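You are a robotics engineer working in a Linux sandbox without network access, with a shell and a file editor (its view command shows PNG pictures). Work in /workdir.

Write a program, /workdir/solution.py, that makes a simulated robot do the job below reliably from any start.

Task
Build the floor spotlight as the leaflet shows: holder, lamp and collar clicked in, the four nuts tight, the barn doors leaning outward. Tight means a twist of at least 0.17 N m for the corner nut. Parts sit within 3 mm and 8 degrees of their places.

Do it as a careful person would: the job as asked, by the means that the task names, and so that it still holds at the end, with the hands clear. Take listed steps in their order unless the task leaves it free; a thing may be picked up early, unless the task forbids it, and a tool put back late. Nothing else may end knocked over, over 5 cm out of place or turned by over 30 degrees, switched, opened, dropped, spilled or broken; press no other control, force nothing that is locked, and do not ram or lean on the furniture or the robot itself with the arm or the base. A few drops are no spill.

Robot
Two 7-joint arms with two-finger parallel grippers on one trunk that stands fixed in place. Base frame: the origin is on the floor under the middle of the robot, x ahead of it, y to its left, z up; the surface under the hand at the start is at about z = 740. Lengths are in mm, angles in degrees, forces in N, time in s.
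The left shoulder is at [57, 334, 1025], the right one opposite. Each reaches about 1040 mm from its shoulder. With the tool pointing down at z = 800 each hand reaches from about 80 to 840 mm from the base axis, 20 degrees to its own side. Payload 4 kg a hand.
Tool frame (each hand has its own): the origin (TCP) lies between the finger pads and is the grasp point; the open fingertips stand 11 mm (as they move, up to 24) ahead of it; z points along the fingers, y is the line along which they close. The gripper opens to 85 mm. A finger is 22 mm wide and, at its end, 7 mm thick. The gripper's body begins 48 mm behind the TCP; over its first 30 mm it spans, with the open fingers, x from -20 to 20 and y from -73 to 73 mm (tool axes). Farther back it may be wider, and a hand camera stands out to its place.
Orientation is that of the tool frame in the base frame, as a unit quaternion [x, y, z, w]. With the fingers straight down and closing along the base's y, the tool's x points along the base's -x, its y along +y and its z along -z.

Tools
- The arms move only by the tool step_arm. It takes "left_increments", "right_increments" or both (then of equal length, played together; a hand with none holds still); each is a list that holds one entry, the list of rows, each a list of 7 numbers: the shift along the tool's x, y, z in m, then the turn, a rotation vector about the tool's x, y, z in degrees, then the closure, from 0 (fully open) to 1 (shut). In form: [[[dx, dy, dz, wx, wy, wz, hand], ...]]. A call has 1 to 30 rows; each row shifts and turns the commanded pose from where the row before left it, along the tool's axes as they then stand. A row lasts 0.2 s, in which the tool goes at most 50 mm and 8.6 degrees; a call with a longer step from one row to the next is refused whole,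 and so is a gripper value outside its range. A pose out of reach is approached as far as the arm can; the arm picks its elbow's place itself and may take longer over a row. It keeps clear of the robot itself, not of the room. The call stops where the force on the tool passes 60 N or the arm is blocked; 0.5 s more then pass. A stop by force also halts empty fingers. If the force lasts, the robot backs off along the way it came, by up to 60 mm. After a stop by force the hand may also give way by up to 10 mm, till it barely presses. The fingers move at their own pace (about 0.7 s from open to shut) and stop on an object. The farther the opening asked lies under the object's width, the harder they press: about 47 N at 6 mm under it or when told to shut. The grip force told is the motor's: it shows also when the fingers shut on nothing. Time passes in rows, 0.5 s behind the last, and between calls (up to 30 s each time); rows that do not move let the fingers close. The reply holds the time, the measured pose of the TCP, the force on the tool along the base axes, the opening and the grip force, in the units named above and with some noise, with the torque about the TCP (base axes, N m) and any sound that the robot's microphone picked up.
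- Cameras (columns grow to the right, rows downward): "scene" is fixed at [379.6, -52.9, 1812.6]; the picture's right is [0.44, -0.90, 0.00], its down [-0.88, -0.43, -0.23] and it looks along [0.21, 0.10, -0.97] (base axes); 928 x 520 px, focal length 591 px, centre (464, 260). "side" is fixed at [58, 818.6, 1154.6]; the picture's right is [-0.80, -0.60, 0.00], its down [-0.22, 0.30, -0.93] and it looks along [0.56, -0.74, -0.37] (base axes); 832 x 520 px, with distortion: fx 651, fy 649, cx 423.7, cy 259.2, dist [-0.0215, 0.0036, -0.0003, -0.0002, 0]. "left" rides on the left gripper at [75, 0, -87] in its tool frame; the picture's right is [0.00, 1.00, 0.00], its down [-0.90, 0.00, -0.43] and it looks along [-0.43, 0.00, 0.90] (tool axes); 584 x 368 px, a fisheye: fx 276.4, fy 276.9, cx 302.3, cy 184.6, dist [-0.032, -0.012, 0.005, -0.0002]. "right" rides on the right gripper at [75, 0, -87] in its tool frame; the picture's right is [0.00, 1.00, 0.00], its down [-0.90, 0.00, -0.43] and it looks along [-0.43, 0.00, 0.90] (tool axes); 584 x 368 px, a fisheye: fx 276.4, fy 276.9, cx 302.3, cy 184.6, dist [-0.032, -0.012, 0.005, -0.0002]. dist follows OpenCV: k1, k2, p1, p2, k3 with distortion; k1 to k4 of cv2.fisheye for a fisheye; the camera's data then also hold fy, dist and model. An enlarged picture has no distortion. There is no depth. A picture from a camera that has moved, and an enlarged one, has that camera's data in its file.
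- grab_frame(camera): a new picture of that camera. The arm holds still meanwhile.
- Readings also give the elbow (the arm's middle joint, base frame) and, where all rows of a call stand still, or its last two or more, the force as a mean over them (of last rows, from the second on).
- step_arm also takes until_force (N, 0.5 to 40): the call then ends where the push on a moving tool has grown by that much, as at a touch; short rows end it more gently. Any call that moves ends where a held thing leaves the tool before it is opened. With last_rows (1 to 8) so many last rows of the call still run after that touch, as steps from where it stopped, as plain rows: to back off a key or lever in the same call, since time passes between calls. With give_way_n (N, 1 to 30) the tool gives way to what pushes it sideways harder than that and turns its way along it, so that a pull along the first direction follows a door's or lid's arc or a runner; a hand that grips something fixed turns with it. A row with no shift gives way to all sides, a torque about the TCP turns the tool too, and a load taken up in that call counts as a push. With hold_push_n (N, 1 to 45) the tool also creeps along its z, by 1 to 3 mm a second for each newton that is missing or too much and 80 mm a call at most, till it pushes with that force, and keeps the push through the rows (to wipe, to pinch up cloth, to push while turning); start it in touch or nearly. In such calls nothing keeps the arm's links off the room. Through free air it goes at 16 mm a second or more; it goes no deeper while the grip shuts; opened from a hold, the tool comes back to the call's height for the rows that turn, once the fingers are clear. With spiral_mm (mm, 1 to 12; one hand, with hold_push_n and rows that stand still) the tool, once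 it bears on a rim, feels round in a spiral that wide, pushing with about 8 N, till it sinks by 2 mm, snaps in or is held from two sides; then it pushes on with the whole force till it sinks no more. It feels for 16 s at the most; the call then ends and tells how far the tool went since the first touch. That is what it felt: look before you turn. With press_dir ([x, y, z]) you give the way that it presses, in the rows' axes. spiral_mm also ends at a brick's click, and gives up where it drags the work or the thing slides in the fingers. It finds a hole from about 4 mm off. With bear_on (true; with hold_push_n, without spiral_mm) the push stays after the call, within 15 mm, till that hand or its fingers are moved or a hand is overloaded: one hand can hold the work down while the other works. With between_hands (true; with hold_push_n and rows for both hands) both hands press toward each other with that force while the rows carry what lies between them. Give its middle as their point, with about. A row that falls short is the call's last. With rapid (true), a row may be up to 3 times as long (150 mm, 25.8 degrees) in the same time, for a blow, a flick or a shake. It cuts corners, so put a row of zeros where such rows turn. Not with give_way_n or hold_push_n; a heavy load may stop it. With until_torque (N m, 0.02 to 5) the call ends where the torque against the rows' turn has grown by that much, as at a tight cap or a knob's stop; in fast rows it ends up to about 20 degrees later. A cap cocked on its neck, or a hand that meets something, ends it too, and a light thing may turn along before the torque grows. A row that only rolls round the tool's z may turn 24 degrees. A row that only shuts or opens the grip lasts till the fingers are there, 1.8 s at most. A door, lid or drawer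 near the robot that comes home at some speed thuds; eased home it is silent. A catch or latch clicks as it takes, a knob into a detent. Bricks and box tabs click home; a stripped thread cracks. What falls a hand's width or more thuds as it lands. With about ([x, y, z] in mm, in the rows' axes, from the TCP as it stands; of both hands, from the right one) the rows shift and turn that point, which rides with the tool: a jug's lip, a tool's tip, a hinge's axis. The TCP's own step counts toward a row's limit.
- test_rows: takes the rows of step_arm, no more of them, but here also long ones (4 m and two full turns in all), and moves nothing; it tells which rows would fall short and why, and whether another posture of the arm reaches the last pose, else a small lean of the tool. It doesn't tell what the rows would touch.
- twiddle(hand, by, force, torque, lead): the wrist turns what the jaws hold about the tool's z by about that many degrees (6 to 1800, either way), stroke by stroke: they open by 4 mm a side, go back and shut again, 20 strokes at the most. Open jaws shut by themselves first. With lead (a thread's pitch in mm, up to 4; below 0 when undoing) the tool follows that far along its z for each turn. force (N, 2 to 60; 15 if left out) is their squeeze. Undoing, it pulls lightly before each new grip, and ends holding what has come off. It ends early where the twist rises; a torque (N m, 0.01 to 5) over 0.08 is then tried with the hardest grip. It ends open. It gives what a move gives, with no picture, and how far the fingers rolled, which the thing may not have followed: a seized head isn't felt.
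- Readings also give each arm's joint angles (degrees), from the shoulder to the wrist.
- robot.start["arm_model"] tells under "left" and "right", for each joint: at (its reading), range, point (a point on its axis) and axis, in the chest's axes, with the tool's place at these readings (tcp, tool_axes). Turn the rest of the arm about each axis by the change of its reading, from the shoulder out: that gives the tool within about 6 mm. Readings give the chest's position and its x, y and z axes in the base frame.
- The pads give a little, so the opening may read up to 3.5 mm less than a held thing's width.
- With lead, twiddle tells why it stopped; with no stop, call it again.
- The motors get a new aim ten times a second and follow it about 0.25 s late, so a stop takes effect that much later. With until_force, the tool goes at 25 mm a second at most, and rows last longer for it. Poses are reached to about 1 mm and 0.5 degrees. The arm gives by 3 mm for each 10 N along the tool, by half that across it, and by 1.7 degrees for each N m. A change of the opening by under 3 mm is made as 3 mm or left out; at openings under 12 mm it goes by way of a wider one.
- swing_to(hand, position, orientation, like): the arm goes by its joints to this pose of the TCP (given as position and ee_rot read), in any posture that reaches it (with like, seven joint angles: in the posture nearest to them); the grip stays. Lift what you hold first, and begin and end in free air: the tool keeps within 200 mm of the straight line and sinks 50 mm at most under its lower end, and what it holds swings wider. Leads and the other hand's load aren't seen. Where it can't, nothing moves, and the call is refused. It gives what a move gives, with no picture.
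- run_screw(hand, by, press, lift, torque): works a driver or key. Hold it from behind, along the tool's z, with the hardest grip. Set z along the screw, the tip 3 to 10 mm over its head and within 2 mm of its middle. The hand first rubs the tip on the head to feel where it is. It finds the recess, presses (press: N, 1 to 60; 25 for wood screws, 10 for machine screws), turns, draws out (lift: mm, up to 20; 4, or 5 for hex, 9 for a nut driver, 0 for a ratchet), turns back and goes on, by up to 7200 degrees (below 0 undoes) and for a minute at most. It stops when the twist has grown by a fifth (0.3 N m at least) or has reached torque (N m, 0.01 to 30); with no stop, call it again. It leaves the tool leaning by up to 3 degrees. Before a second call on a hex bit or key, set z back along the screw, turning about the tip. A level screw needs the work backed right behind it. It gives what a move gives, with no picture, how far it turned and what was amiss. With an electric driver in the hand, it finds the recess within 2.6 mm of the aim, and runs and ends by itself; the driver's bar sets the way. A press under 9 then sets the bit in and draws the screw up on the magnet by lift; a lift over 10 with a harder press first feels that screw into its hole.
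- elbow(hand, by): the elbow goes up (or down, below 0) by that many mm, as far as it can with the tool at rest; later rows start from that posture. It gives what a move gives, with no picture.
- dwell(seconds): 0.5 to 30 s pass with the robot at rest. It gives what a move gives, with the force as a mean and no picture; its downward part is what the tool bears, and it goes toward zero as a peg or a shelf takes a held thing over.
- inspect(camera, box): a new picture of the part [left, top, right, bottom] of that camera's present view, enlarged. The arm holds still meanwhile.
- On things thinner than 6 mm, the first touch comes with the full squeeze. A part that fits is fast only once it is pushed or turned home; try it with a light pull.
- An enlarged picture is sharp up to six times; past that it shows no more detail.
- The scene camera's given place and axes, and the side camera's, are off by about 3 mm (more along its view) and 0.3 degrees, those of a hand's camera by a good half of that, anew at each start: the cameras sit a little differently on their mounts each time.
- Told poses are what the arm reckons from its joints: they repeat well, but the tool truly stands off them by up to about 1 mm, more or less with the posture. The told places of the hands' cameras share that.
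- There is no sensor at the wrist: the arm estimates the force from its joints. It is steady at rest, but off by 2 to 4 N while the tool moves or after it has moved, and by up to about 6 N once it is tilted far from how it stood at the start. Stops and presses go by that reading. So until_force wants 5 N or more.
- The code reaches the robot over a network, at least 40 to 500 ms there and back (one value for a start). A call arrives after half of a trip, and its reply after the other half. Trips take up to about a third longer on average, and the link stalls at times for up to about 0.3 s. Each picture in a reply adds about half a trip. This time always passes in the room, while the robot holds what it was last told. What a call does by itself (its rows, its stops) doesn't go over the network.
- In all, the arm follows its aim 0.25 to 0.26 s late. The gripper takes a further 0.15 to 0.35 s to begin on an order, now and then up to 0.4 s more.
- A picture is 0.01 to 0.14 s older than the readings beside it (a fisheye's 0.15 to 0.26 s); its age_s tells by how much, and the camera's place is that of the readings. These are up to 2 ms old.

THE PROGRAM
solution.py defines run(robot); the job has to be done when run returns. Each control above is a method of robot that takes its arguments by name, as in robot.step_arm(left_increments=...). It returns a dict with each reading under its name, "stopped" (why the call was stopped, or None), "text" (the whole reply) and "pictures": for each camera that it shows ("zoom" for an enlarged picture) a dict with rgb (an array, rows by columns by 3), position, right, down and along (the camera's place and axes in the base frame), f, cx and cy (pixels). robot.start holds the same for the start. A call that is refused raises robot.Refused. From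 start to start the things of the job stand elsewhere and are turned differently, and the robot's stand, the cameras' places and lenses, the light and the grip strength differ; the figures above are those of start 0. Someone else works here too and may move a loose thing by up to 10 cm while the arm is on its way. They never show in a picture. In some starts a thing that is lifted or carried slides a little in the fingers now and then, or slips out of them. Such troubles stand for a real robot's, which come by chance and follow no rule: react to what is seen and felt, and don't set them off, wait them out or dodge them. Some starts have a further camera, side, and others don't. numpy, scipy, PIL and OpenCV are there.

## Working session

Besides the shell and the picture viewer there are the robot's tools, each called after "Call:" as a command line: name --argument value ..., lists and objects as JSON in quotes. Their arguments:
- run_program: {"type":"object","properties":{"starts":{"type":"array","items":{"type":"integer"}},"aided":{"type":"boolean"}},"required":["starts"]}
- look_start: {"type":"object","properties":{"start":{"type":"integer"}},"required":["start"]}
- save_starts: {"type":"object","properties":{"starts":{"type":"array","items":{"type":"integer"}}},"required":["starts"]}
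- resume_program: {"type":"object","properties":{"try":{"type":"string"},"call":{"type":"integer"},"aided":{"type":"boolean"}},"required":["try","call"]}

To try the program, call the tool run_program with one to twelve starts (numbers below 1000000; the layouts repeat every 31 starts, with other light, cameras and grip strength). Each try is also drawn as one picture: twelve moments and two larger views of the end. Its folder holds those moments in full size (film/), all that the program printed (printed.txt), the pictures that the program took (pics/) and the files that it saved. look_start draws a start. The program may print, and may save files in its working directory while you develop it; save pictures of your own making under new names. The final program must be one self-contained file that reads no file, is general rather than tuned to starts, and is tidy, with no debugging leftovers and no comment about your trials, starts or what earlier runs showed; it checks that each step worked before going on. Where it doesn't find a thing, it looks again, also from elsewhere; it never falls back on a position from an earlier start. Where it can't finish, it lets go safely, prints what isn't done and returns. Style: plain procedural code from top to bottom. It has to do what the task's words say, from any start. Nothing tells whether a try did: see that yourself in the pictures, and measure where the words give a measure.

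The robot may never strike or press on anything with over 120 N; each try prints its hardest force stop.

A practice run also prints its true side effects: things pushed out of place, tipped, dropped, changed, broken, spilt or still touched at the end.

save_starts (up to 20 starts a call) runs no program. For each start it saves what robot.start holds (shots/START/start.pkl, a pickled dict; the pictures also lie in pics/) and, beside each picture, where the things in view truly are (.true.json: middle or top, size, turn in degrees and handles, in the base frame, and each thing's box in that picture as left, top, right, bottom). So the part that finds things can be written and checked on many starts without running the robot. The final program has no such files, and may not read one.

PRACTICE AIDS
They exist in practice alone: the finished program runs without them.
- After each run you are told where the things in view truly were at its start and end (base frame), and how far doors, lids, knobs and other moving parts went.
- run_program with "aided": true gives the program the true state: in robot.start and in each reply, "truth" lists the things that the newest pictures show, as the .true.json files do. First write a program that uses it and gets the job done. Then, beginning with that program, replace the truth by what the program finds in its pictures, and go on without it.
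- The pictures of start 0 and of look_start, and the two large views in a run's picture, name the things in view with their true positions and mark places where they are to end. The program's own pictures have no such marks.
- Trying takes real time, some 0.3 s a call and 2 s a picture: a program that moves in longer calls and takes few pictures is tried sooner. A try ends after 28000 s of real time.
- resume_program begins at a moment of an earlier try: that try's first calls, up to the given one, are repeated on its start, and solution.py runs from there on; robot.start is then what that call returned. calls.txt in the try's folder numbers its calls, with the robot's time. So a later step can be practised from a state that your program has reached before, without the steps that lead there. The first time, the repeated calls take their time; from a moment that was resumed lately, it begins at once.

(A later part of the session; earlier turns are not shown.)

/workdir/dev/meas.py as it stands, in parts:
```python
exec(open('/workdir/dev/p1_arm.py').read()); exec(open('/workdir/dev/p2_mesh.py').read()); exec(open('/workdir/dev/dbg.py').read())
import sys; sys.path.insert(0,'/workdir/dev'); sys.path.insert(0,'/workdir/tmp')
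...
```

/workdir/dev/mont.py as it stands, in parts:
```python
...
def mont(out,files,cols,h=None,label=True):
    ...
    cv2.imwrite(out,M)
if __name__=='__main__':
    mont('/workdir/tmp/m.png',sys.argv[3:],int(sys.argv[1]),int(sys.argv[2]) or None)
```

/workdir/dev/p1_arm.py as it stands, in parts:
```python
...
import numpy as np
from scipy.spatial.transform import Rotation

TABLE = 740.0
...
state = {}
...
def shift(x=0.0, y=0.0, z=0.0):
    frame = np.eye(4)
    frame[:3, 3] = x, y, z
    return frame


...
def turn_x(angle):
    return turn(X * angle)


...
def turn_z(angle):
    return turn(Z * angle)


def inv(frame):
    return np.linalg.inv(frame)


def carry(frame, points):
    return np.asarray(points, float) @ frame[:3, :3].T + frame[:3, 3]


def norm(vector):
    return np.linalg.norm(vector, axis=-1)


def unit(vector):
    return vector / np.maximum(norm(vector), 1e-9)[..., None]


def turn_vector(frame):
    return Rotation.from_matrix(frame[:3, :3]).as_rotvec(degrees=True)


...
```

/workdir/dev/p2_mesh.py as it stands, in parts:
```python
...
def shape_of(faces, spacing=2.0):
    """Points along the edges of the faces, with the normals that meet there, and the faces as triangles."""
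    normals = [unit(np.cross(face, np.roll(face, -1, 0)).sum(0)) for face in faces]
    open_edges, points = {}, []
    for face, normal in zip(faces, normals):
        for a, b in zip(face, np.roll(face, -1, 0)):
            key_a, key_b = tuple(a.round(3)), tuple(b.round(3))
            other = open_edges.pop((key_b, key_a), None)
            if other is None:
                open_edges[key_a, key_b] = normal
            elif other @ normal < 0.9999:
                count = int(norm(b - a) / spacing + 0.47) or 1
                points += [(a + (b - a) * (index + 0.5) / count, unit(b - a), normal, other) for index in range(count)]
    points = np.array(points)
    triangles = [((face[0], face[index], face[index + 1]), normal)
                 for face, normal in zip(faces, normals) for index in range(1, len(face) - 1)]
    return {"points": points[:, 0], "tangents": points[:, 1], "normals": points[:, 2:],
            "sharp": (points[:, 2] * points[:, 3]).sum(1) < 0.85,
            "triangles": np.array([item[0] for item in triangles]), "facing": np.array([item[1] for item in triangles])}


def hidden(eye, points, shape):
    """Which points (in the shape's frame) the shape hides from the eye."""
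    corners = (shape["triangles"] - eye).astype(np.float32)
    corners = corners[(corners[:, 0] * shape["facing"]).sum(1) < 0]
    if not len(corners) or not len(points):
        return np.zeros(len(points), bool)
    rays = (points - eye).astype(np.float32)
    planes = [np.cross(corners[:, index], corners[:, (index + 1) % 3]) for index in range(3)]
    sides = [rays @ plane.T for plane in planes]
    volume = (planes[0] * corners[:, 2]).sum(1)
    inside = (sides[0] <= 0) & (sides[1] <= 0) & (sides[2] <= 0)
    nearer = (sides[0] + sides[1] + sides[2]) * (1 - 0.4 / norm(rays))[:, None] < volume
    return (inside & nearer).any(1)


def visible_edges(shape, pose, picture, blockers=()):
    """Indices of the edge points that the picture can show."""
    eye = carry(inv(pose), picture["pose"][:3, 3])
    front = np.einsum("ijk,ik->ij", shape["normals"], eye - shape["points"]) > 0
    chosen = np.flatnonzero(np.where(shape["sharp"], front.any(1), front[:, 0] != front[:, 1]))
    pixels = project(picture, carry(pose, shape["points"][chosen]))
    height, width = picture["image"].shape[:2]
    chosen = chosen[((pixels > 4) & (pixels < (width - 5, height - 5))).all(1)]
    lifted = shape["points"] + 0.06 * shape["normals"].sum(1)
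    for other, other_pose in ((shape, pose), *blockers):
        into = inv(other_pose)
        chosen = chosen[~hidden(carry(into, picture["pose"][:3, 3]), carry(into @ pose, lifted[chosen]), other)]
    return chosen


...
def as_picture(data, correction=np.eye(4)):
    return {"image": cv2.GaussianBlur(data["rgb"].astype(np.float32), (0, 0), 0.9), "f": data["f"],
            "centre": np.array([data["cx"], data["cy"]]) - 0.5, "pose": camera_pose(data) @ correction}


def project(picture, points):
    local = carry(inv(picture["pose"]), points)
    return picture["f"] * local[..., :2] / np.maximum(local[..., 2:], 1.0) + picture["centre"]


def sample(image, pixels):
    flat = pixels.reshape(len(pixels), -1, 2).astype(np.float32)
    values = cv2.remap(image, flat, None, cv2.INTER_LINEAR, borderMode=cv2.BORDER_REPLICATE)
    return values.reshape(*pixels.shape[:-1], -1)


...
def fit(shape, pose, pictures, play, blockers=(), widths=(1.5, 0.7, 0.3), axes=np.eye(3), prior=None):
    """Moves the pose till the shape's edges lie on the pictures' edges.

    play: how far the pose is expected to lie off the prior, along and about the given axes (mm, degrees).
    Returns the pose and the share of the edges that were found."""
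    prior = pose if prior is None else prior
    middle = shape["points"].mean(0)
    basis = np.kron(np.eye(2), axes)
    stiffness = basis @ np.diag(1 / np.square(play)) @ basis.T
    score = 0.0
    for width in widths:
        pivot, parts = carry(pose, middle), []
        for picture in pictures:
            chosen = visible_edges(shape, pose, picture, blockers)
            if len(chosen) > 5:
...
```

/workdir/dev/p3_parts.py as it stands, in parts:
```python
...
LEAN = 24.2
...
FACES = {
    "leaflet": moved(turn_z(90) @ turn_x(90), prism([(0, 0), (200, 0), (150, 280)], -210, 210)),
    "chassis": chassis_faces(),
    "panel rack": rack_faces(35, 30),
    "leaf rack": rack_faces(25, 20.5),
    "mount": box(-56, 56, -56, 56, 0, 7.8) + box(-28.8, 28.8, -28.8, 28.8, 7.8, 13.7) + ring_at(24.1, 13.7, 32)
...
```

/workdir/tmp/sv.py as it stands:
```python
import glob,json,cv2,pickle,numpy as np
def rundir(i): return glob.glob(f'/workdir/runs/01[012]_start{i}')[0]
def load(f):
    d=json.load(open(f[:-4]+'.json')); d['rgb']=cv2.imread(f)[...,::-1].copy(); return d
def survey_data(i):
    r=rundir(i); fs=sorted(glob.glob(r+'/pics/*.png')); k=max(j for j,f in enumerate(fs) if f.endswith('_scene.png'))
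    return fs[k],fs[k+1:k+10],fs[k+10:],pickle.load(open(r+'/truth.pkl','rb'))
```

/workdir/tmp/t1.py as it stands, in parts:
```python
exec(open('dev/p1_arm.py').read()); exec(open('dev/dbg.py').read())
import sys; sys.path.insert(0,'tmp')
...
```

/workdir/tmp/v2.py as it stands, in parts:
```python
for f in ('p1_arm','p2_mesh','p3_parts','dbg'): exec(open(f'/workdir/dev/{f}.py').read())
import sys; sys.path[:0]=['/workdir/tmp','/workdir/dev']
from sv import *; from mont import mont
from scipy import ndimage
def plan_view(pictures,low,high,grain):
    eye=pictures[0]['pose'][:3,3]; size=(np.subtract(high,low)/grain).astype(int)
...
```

View /workdir/tmp/m.png

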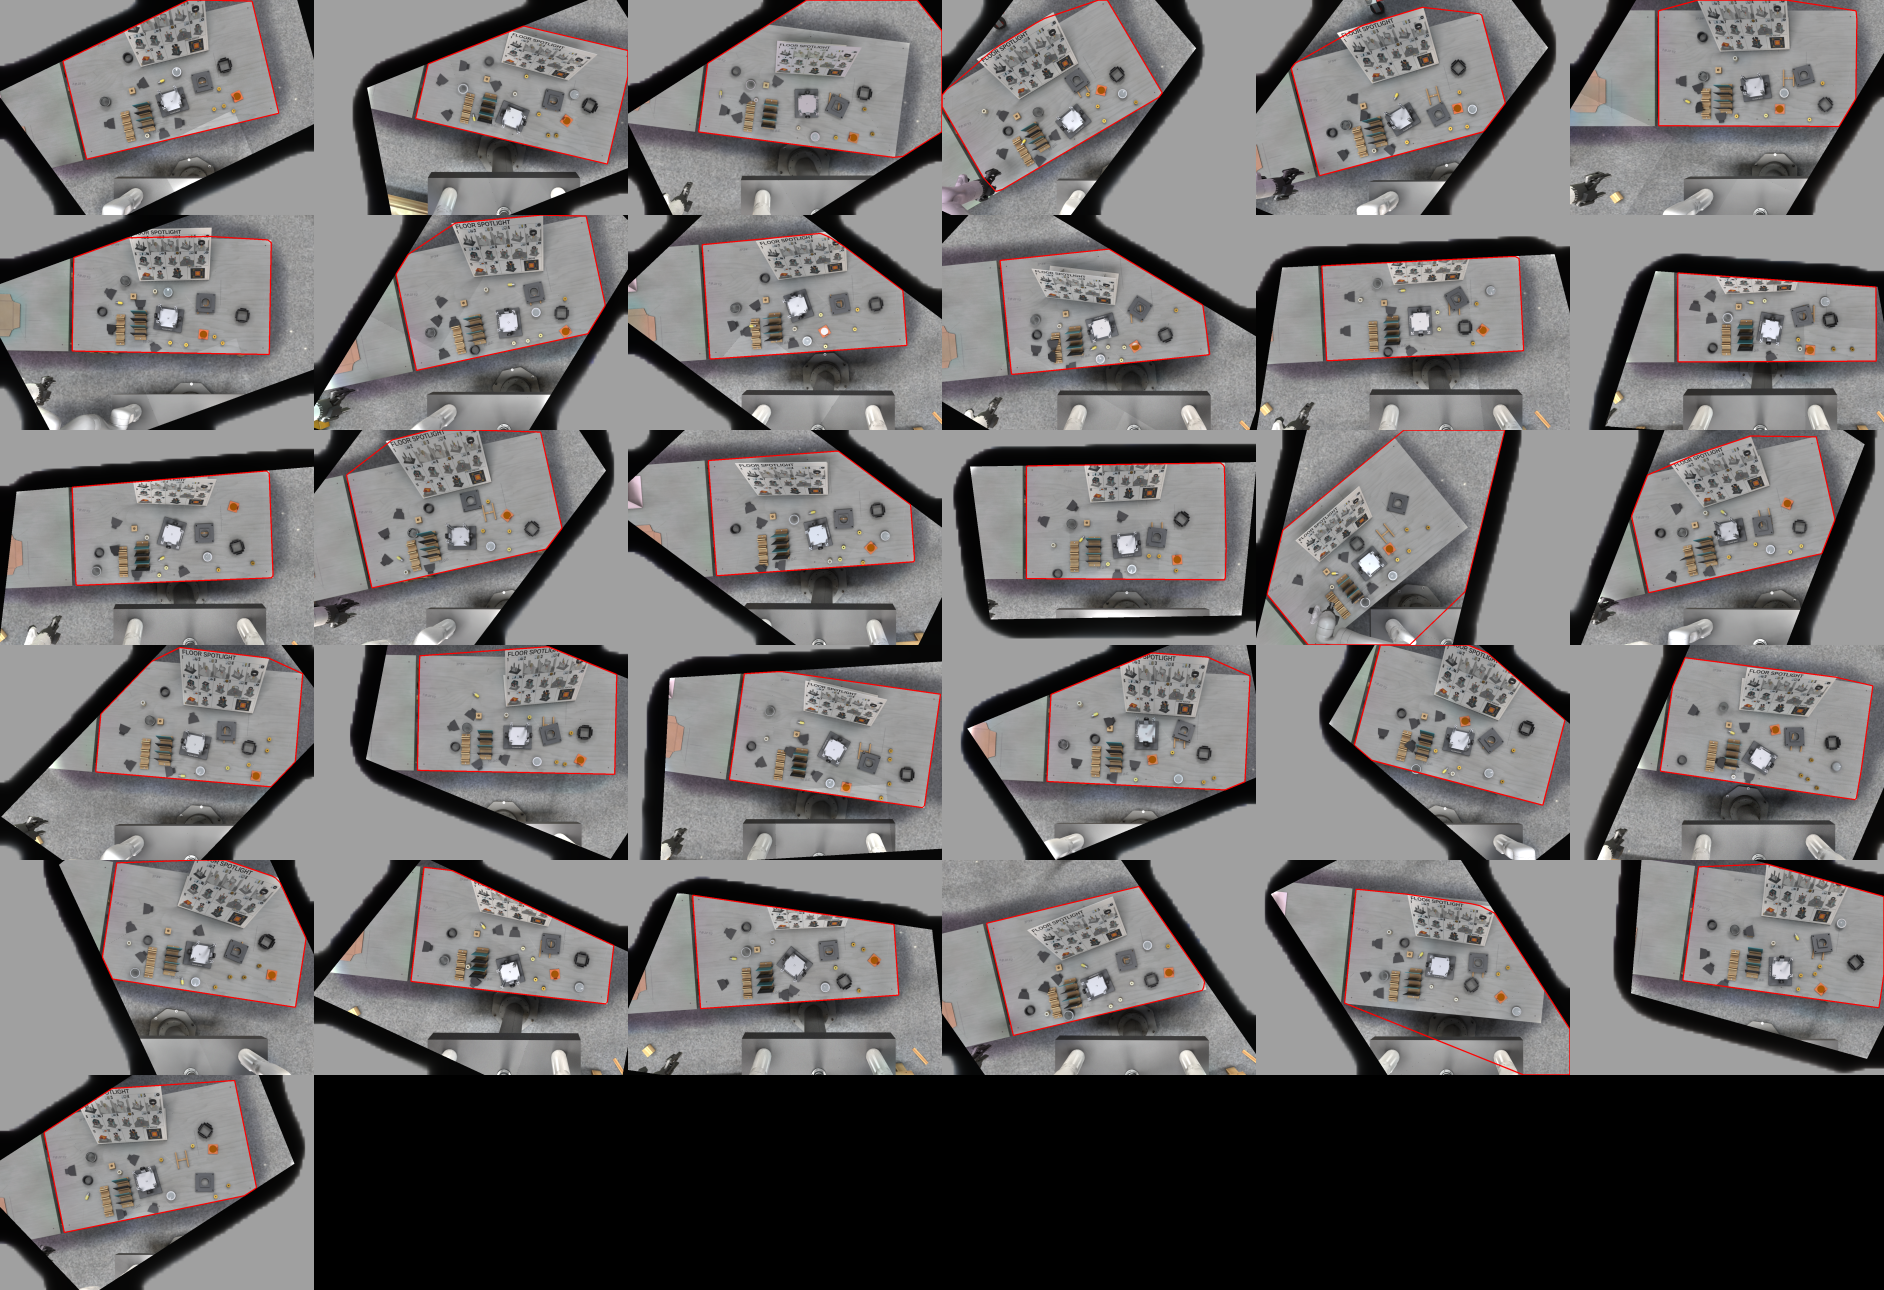

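```bash
cd /workdir && python3 - <<'E'
import re
s=open('dev/p1_arm.py').read()
s=s.replace("from scipy.spatial.transform","from scipy import ndimage\nfrom scipy.spatial.transform")
open('dev/p1_arm.py','w').write(s)
s=open('dev/p2_mesh.py').read()
old=s[s.index("    points = np.array(points)\n"):s.index("def hidden")]
new='''    points = np.array(points)
    triangles, facing = map(np.array, zip(*[((face[0], face[index], face[index + 1]), normal)
                                            for face, normal in zip(faces, normals) for index in range(1, len(face) - 1)]))
    areas = np.clip((np.cross(triangles[:, 1] - triangles[:, 0], triangles[:, 2] - triangles[:, 0]) * facing).sum(1), 0, None) / 2
    chance = np.random.default_rng(0)
    picked = chance.choice(len(areas), int(np.clip(areas.sum() / 16, 300, 2500)), p=areas / areas.sum())
    skin = (triangles[picked] * chance.dirichlet((1, 1, 1), len(picked))[..., None]).sum(1)
    return {"points": points[:, 0], "tangents": points[:, 1], "normals": points[:, 2:], "triangles": triangles,
            "sharp": (points[:, 2] * points[:, 3]).sum(1) < 0.85, "facing": facing, "skin": skin}


def middle_of(shape):
    return (shape["points"].min(0) + shape["points"].max(0)) / 2


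def radius_of(shape):
    return norm(shape["points"] - middle_of(shape)).max()


'''
s=s.replace(old,new)
s=s.replace('''def visible_edges(shape, pose, picture, blockers=()):
    """Indices of the edge points that the picture can show."""''','''def visible_edges(shape, pose, picture, blockers=(), most=900):
    """Indices of the edge points that the picture can show."""''')
s=s.replace('''    lifted = shape["points"] + 0.06 * shape["normals"].sum(1)
''','''    chosen = chosen[::len(chosen) // most + 1]
    lifted = shape["points"] + 0.06 * shape["normals"].sum(1)
''')
s=s.replace('middle = shape["points"].mean(0)','middle = middle_of(shape)')
open('dev/p2_mesh.py','w').write(s)
E
cat > dev/p4_find.py <<'E'


# ---------------------------------------------------------------- searching a picture for a shape

def plan_view(pictures, low, high, grain):
    """The pictures of one camera, laid together as if it looked straight down on that part of the table."""
    eye, (width, height) = pictures[0]["pose"][:3, 3], (np.subtract(high, low) / grain).astype(int)
    image = np.zeros((height, width, 3), np.float32)
    onto_table = np.array([[grain, 0, low[0]], [0, -grain, high[1]], [0, 0, TABLE], [0, 0, 1]])
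    for picture in pictures:
        lens = np.array([[picture["f"], 0, picture["centre"][0]], [0, picture["f"], picture["centre"][1]], [0, 0, 1]])
        blurred = cv2.GaussianBlur(picture["image"], (0, 0), 0.3 * grain * picture["f"] / (eye[2] - TABLE))
        cv2.warpPerspective(blurred, lens @ inv(picture["pose"])[:3] @ onto_table, (width, height), image,
                            cv2.WARP_INVERSE_MAP | cv2.INTER_LINEAR, cv2.BORDER_TRANSPARENT)
    return {"image": image, "pose": shift(*eye) @ turn_x(180), "f": (eye[2] - TABLE) / grain, "grain": grain,
            "centre": np.array([eye[0] - low[0], high[1] - eye[1]]) / grain}


def at_height(view, pixels, height):
    rays = np.c_[(pixels - view["centre"]) / view["f"], np.ones(len(pixels))] @ view["pose"][:3, :3].T
    return view["pose"][:3, 3] + rays * (height - view["pose"][2, 3]) / rays[:, 2:]


def tints_of(view):
    """Brightness, red over blue and red over green, as logarithms and measured against the table around."""
    image, stride = view["image"] + 4, int(15 / view["grain"])
    small = image[stride // 2::stride, stride // 2::stride].copy()
    small = small[tuple(ndimage.distance_transform_edt(small.max(2) < 5, return_distances=False, return_indices=True))]
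    table = cv2.blur(ndimage.percentile_filter(small, 75, size=(23, 23, 1)), (5, 5))
    red, green, blue = np.moveaxis(np.log(image / cv2.resize(table, image.shape[1::-1])), 2, 0)
    return np.dstack([(red + green + blue) / 3, red - blue, red - green])


def likeness(tints, colour):
    low, high = np.float32(colour).T
    return np.clip(1 - np.maximum(low - tints, tints - high) / np.float32((0.15, 0.06, 0.05)), 0, 1).prod(-1)


def edge_layers(image):
    """How much of an edge there is at each pixel, for each of eight directions."""
    logs = np.log(image + 25)
    dx, dy = cv2.Sobel(logs, -1, 1, 0, scale=1 / 8), cv2.Sobel(logs, -1, 0, 1, scale=1 / 8)
    doubled = np.dstack([(dx * dx - dy * dy).sum(2), 2 * (dx * dy).sum(2)])
    power = norm(doubled)
    return [np.clip(doubled @ np.float32((np.cos(angle), np.sin(angle))) / (power + 1e-9), 0, 1) ** 2 * power / (power + 0.05 ** 2)
            for angle in np.arange(8) * np.pi / 4]


def stacked(layers, paint, spread):
    layers = np.array([cv2.blur(cv2.dilate(layer, np.ones((spread, spread))), (3, 3)) for layer in layers])
    return np.vstack([*(layers - 0.6 * layers.mean(0)) * 1.2, paint])


def scores_at(kind, pose, view, stack, offsets):
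    """How well the view shows the thing at the pose, shifted across the view by each of the offsets (pixels)."""
    shape, height = SHAPES[kind], len(view["image"])
    chosen = visible_edges(shape, pose, view, most=150)
    if len(chosen) < 8:
        return np.zeros(len(offsets))
    points = carry(pose, np.vstack([shape["points"][chosen], shape["paint"]]))
    pixels = project(view, points)
    along = project(view, points[:len(chosen)] + shape["tangents"][chosen] @ pose[:3, :3].T) - pixels[:len(chosen)]
    layer = np.round(np.arctan2(along[:, 0], -along[:, 1]) * 8 / np.pi) % 8
    pixels[:, 1] += np.r_[layer, np.full(len(shape["paint"]), 8)] * height
    depths = carry(inv(view["pose"]), np.vstack([points, carry(pose, middle_of(shape))]))[:, 2]
    scale, pixels, offsets = np.float32(depths[-1] / depths[:-1]), np.float32(pixels), np.float32(offsets)
    values = cv2.remap(stack, offsets[:, :1] * scale + pixels[:, 0], offsets[:, 1:] * scale + pixels[:, 1], cv2.INTER_NEAREST)
    size = cv2.contourArea(cv2.convexHull(np.float32(project(view, points)))) ** 0.25
    return (0.65 * values[:, :len(chosen)].mean(1) + 0.35 * values[:, len(chosen):].mean(1) - 0.3) * size


def slack_of(kind):
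    return float(np.clip(radius_of(SHAPES[kind]) / 16, 1.5, 5))


def search(kind, lies, view, layers, paint, region):
    """Poses, the likeliest first, at which the view may show the thing with its middle in the region."""
    shape, stride = SHAPES[kind], round(slack_of(kind) / view["grain"])
    stack, middle, found = stacked(layers, paint, stride | 1), middle_of(shape), []
    count, labels = cv2.connectedComponents(np.uint8(region[::stride, ::stride]))
    for label in range(1, count):
        spots = np.argwhere(labels == label)[:, ::-1] * stride
        cells = (spots - spots.min(0)) // min(250 / view["grain"], 170 * stride) @ (1, 100)
        for cell in np.unique(cells):
            here = spots[cells == cell]
            for lie in lies:
                centre = carry(lie, middle)
                pose = shift(*at_height(view, here.mean(0)[None], centre[2])[0] - centre) @ lie
                scores = scores_at(kind, pose, view, stack, here - here.mean(0))
                for _ in range(1 + 30 // len(lies)):
                    best = here[scores.argmax()]
                    found.append((scores.max(), shift(*at_height(view, best[None], centre[2])[0] - centre) @ lie))
                    scores[norm(here - best) * view["grain"] < 12] = -1
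    return [pose for score, pose in sorted(found, key=lambda item: -item[0]) if score > 0]


def resting(kind, frame, lift=0.0):
    return shift(z=TABLE + lift - carry(frame, SHAPES[kind]["points"])[:, 2].min()) @ frame


def usual_lies(kind):
    step = np.degrees(1.6 * slack_of(kind) / radius_of(SHAPES[kind]))
    return [resting(kind, turn_z(yaw) @ lie, KINDS[kind]["lift"])
            for lie in KINDS[kind]["lies"] for yaw in np.arange(0, KINDS[kind]["yaws"] + 1e-3, step)]


def any_lies(kind):
    index = np.arange(9 if KINDS[kind]["round"] else 130) + 0.5
    slopes = np.degrees(np.arccos(1 - 2 * index / len(index)))
    return [resting(kind, turn_z(yaw) @ turn_x(slope) @ turn_z(137.5 * spin), 3)
            for spin, slope in zip(index, slopes) for yaw in range(0, 360, 12)]


def apart(kind, first, second):
    """The farthest that a point of the thing lies from where any of its like would lie at the other pose."""
    points = SHAPES[kind]["points"][::7] * ((0, 0, 1) if KINDS[kind]["round"] else 1)
    return min(norm(carry(first @ same, points) - carry(second, points)).max() for same in symmetries(kind))


def symmetries(kind):
    return [turn_z(360 * index / KINDS[kind]["fold"]) for index in range(KINDS[kind]["fold"])]


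def silhouette(shape, pose, view):
    mask = np.zeros(view["image"].shape[:2], np.uint8)
    for triangle in project(view, carry(pose, shape["triangles"])):
        cv2.fillConvexPoly(mask, np.int32(triangle.round()), 1)
    return cv2.dilate(mask, np.ones((3, 3))) > 0


def showing(pictures, kind, pose):
    points = carry(pose, SHAPES[kind]["points"][::9])
    return [picture for picture in pictures
            if (np.abs(project(picture, points) / picture["image"].shape[1::-1] - 0.5) < 0.5).all(1).any()]


def solids(near, reach, without=()):
    """Shape and pose of the known things about a point."""
    return [(SHAPES[thing["kind"]], thing["pose"]) for thing in state["things"]
            if not any(thing is other for other in without)
            and norm(centre_of(thing) - near) < reach + radius_of(SHAPES[thing["kind"]])]


def centre_of(thing):
    return carry(thing["pose"], middle_of(SHAPES[thing["kind"]]))


def pick_out(kind, poses, wanted, pictures, view, paint, play):
    """Fits the likeliest poses and returns the things that the pictures bear out."""
    shape, slack, tried, fitted, things = SHAPES[kind], slack_of(kind), [], [], []
    for pose in poses[:400]:
        if len(tried) < 6 + 5 * wanted and all(apart(kind, pose, other) > 5 * slack for other in tried):
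            tried.append(pose)
            blockers = solids(pose[:3, 3], radius_of(shape)) if KINDS[kind]["colour"] is not WOOD or kind == "rest" else ()
            pose, score = fit(shape, pose, showing(pictures, kind, pose), play, blockers, (slack, slack / 2, 0.5))
            fitted.append((pose, score))
    for _ in range(wanted):
        rated = [(score * np.sqrt(sample(paint, project(view, carry(pose, shape["paint"]))[None]).mean()), pose) for pose, score in fitted]
        score, pose = max(rated, key=lambda item: item[0], default=(0, None))
        if score > KINDS[kind]["least"]:
            things.append({"kind": kind, "pose": pose, "score": score})
            paint = paint * ~silhouette(shape, pose, view)
    return things
E
cat >> dev/p3_parts.py <<'E'

# Ranges of brightness, of red over blue and of red over green, as logarithms measured against the table.
DARK = ((-3, -0.35), (-0.15, 0.06), (-0.08, 0.06))
WOOD = ((-1.2, 0.3), (0.3, 1.4), (0.1, 0.4))
BRASS = ((-1.4, 0.5), (0.15, 3), (0.02, 0.4))
ORANGE = ((-1.5, 0.4), (0.5, 4), (0.38, 1.2))
YELLOW = ((-0.5, 0.5), (0.25, 2), (-0.05, 0.15))
TEAL = ((-2.5, 0.3), (-2, -0.25), (-2, -0.2))
GLASS = ((-0.1, 0.6), (-0.2, -0.06), (-0.1, 0))
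CREAM = ((-0.3, 0.6), (0.02, 0.25), (-0.02, 0.08))
STEEL = ((-0.8, -0.25), (-0.1, 0.02), (-0.05, 0.03))


def kind_of(colour, fold, count=1, lies=(np.eye(4),), yaws=None, lift=0.0, least=0.3):
    """fold: how many like sides the thing has about its z; 0 for a round thing."""
    return {"colour": colour, "fold": fold or 1, "round": not fold, "count": count, "lies": lies, "lift": lift,
            "yaws": yaws or (360 / fold if fold else 0), "least": least}


KINDS = {
    "leaflet": kind_of(DARK, 1, least=0.1),
    "chassis": kind_of(DARK, 2),
    "panel rack": kind_of(WOOD, 2, least=0.15),
    "leaf rack": kind_of(WOOD, 2),
    "mount": kind_of(DARK, 4, lift=6),
    "collar": kind_of(DARK, 4),
    "filter": kind_of(ORANGE, 1),
    "lens": kind_of(GLASS, 0),
    "ring": kind_of(DARK, 0),
    "reflector": kind_of(STEEL, 0),
    "leaf": kind_of(DARK, 1, 4, (turn_x(90 + LEAN), turn_x(-73))),
    "block": kind_of(WOOD, 4),
    "rest": kind_of(WOOD, 2),
    "lamp": kind_of(YELLOW, 0, lies=(turn_x(90),), yaws=360),
    "nut": kind_of(BRASS, 0, 4),
    "holder": kind_of(CREAM, 0),
    "louvred panel": kind_of(DARK, 2, 2, (turn_x(90),), 180),
    "plain panel": kind_of(TEAL, 2, 2, (turn_x(90),), 180),
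}
SHAPES = {kind: shape_of(faces) for kind, faces in FACES.items()}
for name, solid in SHAPES.items():
    across, along, up = solid["skin"].T
    coloured = {"chassis": (up < 8.1) & (np.abs(along) > 55), "lamp": up > 18, "holder": up > 20, "nut": up > 8,
                "lens": up > 16, "filter": np.hypot(across, along) > 24}.get(name, up < np.inf)
    solid["paint"] = solid["skin"][coloured][:50]
E
cat > tmp/f1.py <<'E'
for f in ('p1_arm','p2_mesh','p3_parts','p4_find','dbg'): exec(open(f'/workdir/dev/{f}.py').read())
import sys; sys.path[:0]=['/workdir/tmp','/workdir/dev']
from sv import *; from mont import mont
def table_of(view,tints):
    like=cv2.erode(np.uint8(likeness(tints,((-.15,.15),(-.04,.04),(-.04,.04)))>.5),np.ones((3,3)))
    a,b=project(view,[[450,500,740],[850,-200,740]]).astype(int); mid=np.s_[a[1]:b[1],a[0]:b[0]]
    g=view['image'][...,1]
    like&=g>.6*np.percentile(g[mid],70)
    lab=cv2.connectedComponents(like)[1]
    k=np.argmax(np.bincount(lab[mid].ravel())[1:])+1
    return cv2.fillConvexPoly(np.zeros_like(like),cv2.convexHull(cv2.findNonZero(np.uint8(lab==k))),1)>0
def find_all(pics,kinds):
    view=plan_view(pics,(-50,-750),(1250,1150),1.5); tints=tints_of(view); layers=edge_layers(view['image']); free=table_of(view,tints)
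    table=free.copy()
    for kind in kinds:
        t0=time.time(); K=KINDS[kind]; sh=SHAPES[kind]
        paint=likeness(tints,K['colour'])*free
        size=int(1.3*radius_of(sh)/1.5)
        region=(cv2.blur(paint,(size,size))>.15)&(cv2.blur(np.float32(free),(size,size))>.3)
        poses=search(kind,usual_lies(kind),view,layers,paint,region); t1=time.time()
        new=pick_out(kind,poses,K['count'],pics,view,paint,(5,5,5 if kind in('mount','leaflet') else .5,.5,.5,5))
        for t in new:
            m=silhouette(sh,t['pose'],view)
            free&=~(m&(paint>.3) if K['colour'] is WOOD else m)
        state['things']+=new
        print(kind,[round(t['score'],2) for t in new],'%.1f+%.1f'%(t1-t0,time.time()-t1),end='; ')
    print()
    return view
def draw(view,k=1.5):
    im=cv2.resize(view['image'].astype(np.uint8)[...,::-1],None,fx=k,fy=k)
    for t in state['things']:
        sh=SHAPES[t['kind']]; c=visible_edges(sh,t['pose'],view)
        for u in (project(view,carry(t['pose'],sh['points'][c]))+.5)*k: cv2.circle(im,(int(u[0]),int(u[1])),0,(0,0,255),-1)
    P=(project(view,np.array([centre_of(t) for t in state['things'] if t['kind']!='leaflet']))*k).astype(int); a=np.maximum(P.min(0)-70,0); b=P.max(0)+(200,70)
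    im=np.rot90(im[a[1]:b[1],a[0]:b[0]]).copy()
    for t in state['things']:
        u=project(view,centre_of(t))*k-a; cv2.putText(im,t['kind'][:4],(int(u[1])+10,im.shape[0]-int(u[0])-15),0,.4,(255,0,0),1)
    return im
if __name__=='__main__':
  ims=[]
  for i in map(int,sys.argv[1:]):
    s,t,_,tr=survey_data(i); pics=[as_picture(load(f)) for f in t]; state['things']=[]
    view=find_all(pics,list(KINDS)[:-2]); ims.append(draw(view,1.3))
  mont('/workdir/tmp/m.png',ims,2)
E
time python3 tmp/f1.py 0 2 6 23
```

```text
leaflet [np.float32(0.49)] 4.3+0.2; chassis [np.float32(0.58)] 1.3+0.3; panel rack [np.float32(0.42)] 0.3+0.3; leaf rack [np.float32(0.47)] 0.1+0.1; mount [np.float32(0.74)] 0.3+0.3; collar [np.float32(0.85)] 0.3+0.2; filter [np.float32(0.8)] 0.1+0.1; lens [np.float32(0.82)] 0.2+0.1; ring [np.float32(0.86)] 0.2+0.1; reflector [np.float32(0.63)] 0.2+0.1; leaf [np.float32(0.86), np.float32(0.85), np.float32(0.82), np.float32(0.76)] 1.5+0.2; block [np.float32(0.86)] 0.2+0.0; rest [] 0.1+0.0; lamp [np.float32(0.72)] 0.1+0.1; nut [np.float32(0.83), np.float32(0.78), np.float32(0.7), np.float32(0.65)] 0.1+0.1; holder [np.float32(0.79)] 0.4+0.1; 
leaflet [np.float32(0.24)] 7.4+0.3; chassis [np.float32(0.37)] 2.3+0.4; panel rack [np.float32(0.19)] 0.3+0.2; leaf rack [np.float32(0.36)] 0.2+0.1; mount [np.float32(0.74)] 0.5+0.3; collar [np.float32(0.91)] 0.6+0.2; filter [np.float32(0.76)] 0.2+0.1; lens [np.float32(0.59)] 0.2+0.0; ring [np.float32(0.72)] 0.2+0.1; reflector [np.float32(0.55)] 0.3+0.1; leaf [np.float32(0.9), np.float32(0.86), np.float32(0.82), np.float32(0.56)] 3.1+0.3; block [np.float32(0.59)] 0.3+0.0; rest [] 0.1+0.0; lamp [np.float32(0.65)] 0.3+0.1; nut [np.float32(0.8), np.float32(0.8), np.float32(0.75), np.float32(0.45)] 0.2+0.0; holder [np.float32(0.45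)] 0.6+0.1; 
leaflet [np.float32(0.46)] 9.0+0.2; chassis [np.float32(0.62)] 2.5+0.3; panel rack [np.float32(0.41)] 0.3+0.2; leaf rack [np.float32(0.46)] 0.1+0.1; mount [np.float32(0.79)] 0.5+0.2; collar [np.float32(0.8)] 0.6+0.2; filter [np.float32(0.7)] 0.2+0.1; lens [np.float32(0.81)] 0.2+0.1; ring [np.float32(0.88)] 0.2+0.1; reflector [np.float32(0.72)] 0.3+0.1; leaf [np.float32(0.88), np.float32(0.81), np.float32(0.8), np.float32(0.52)] 2.9+0.2; block [np.float32(0.87)] 0.2+0.1; rest [] 0.1+0.0; lamp [np.float32(0.72)] 0.1+0.1; nut [np.float32(0.63), np.float32(0.61), np.float32(0.59), np.float32(0.59)] 0.1+0.0; holder [np.float32(0.79)] 0.5+0.1; 
leaflet [np.float32(0.32)] 3.6+0.3; chassis [np.float32(0.51)] 0.9+0.2; panel rack [np.float32(0.23)] 0.2+0.2; leaf rack [np.float32(0.45)] 0.2+0.1; mount [np.float32(0.73)] 0.3+0.2; collar [np.float32(0.89)] 0.3+0.2; filter [np.float32(0.81)] 0.2+0.1; lens [np.float32(0.58)] 0.2+0.1; ring [np.float32(0.8)] 0.2+0.1; reflector [np.float32(0.65)] 0.2+0.1; leaf [np.float32(0.86), np.float32(0.86), np.float32(0.84), np.float32(0.61)] 1.3+0.3; block [np.float32(0.65)] 0.2+0.1; rest [] 0.1+0.0; lamp [np.float32(0.6)] 0.2+0.1; nut [np.float32(0.85), np.float32(0.84), np.float32(0.8), np.float32(0.77)] 0.1+0.0; holder [np.float32(0.47)] 0.5+0.1; 
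real	1m5.340s
user	1m13.729s
sys	0m4.666s
```

View /workdir/tmp/m.png

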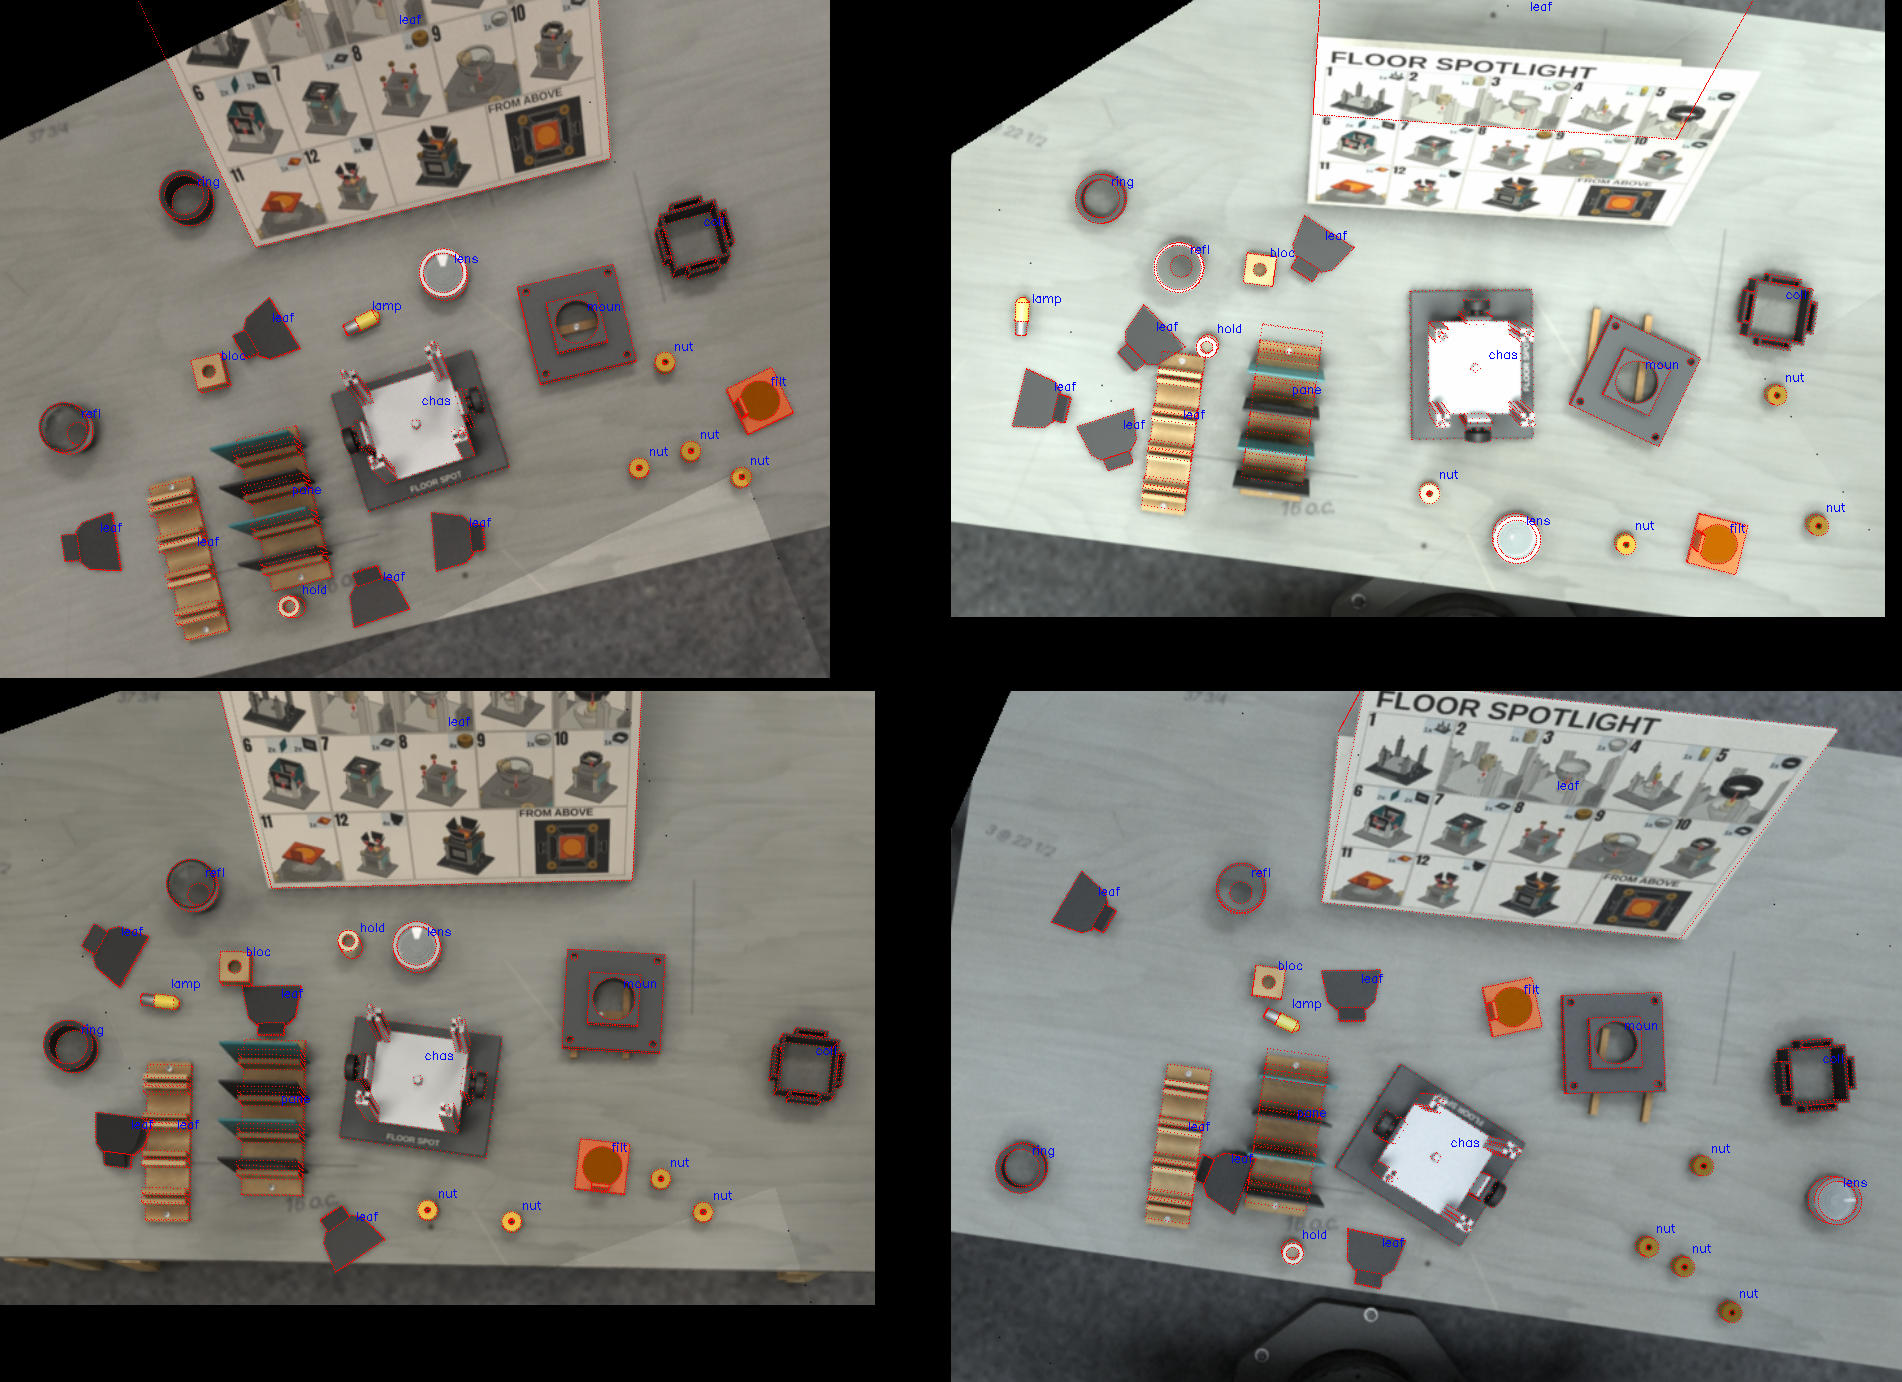

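```bash
cd /workdir && cat > tmp/f2.py <<'E'
src=open('/workdir/tmp/f1.py').read(); exec(src[:src.index("if __name__")])
ims=[]
for i in (23,6):
    s,t,_,tr=survey_data(i); pics=[as_picture(load(f)) for f in t]; state['things']=[]
    view=find_all(pics,['leaflet']); P=state['things'][0]['pose']; print(P[:3,3],turn_vector(P))
    u,v=np.meshgrid(np.arange(230,-230,-.5),np.arange(340,-20,-.5)); d=unit(np.array([150,0,280.]))
    pts=carry(P,u[...,None]*Y+v[...,None]*d); im=sample(view['image'],project(view,pts))[...,::-1].astype(np.uint8).copy()
    for k in range(-200,230,50): cv2.putText(im,'|%d'%k,((230-k)*2-2,715),0,.4,(0,0,255))
    for k in range(0,340,50): cv2.putText(im,'_%d'%k,(0,(340-k)*2-2),0,.4,(0,0,255))
    ims.append(im)
mont('/workdir/tmp/m.png',ims,2)
E
python3 tmp/f2.py
```

```text
leaflet [np.float32(0.32)] 4.2+0.3; 
[837.34 -80.64 729.67] [  0.49  -0.23 -95.8 ]
leaflet [np.float32(0.46)] 8.0+0.2; 
[857.61  94.76 727.43] [  1.81  -1.91 -88.75]
```

View /workdir/tmp/m.png

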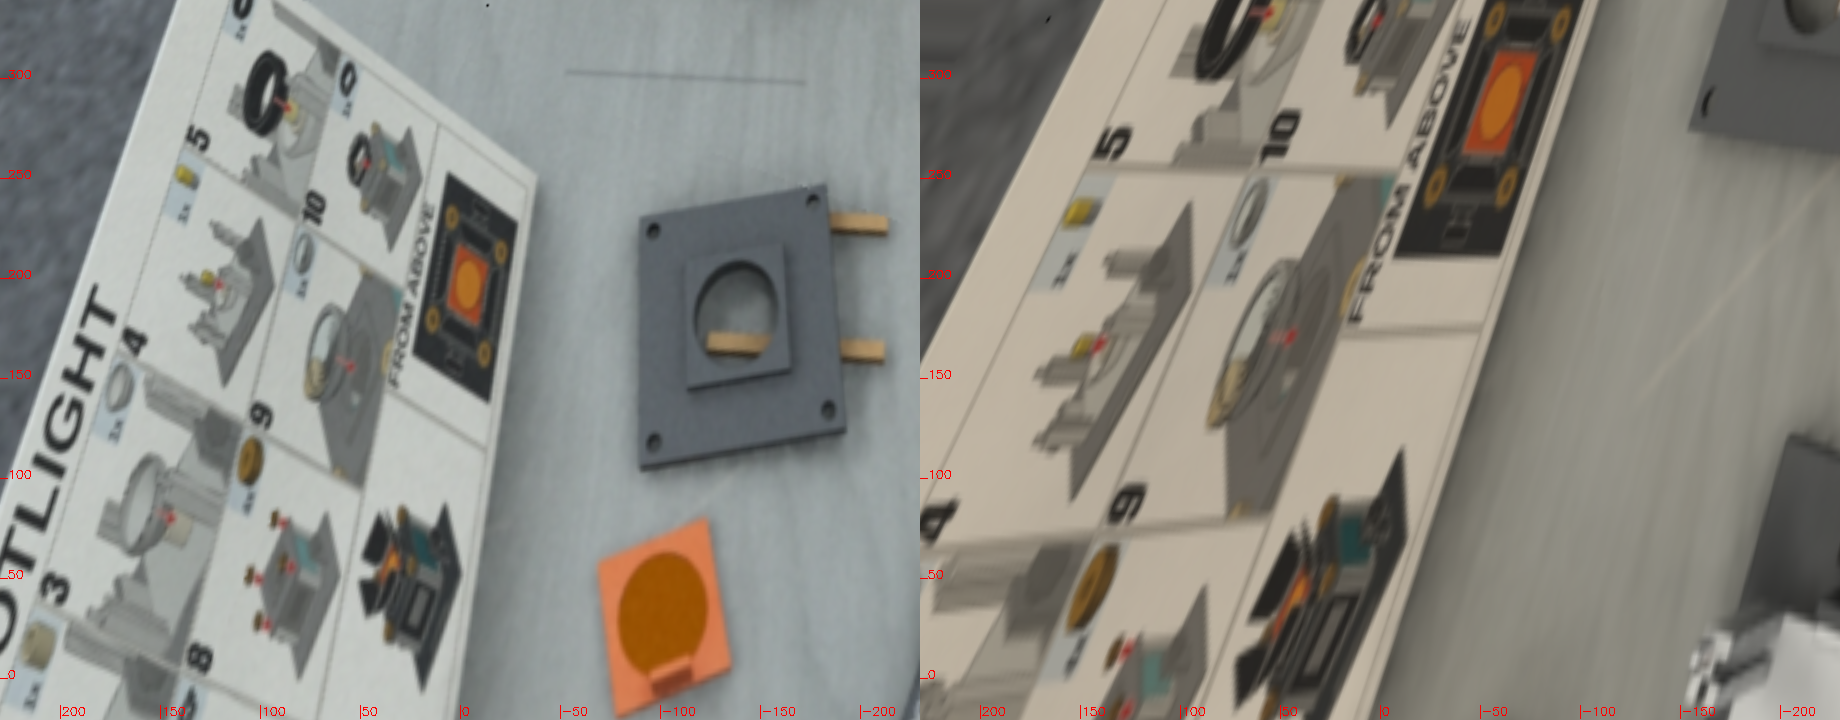

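```bash
cd /workdir && sed -i 's/moved(turn_z(90) @ turn_x(90), prism(\[(0, 0), (200, 0), (150, 280)\], -210, 210))/moved(turn_x(90), prism([(0, 0), (200, 0), (150, 280)], -207, 207))/; s/"leaflet": kind_of(DARK, 1, least=0.1)/"leaflet": kind_of(DARK, 1, lies=(turn_z(-75),), yaws=150, least=0.1)/' dev/p3_parts.py && python3 tmp/f2.py
```

```text
leaflet [np.float32(0.3)] 1.8+0.2; 
[837.4  -77.57 730.89] [ 0.15 -0.52 -5.8 ]
leaflet [np.float32(0.44)] 3.1+0.2; 
[861.    91.43 719.36] [ 0.07 -1.86  1.29]
```

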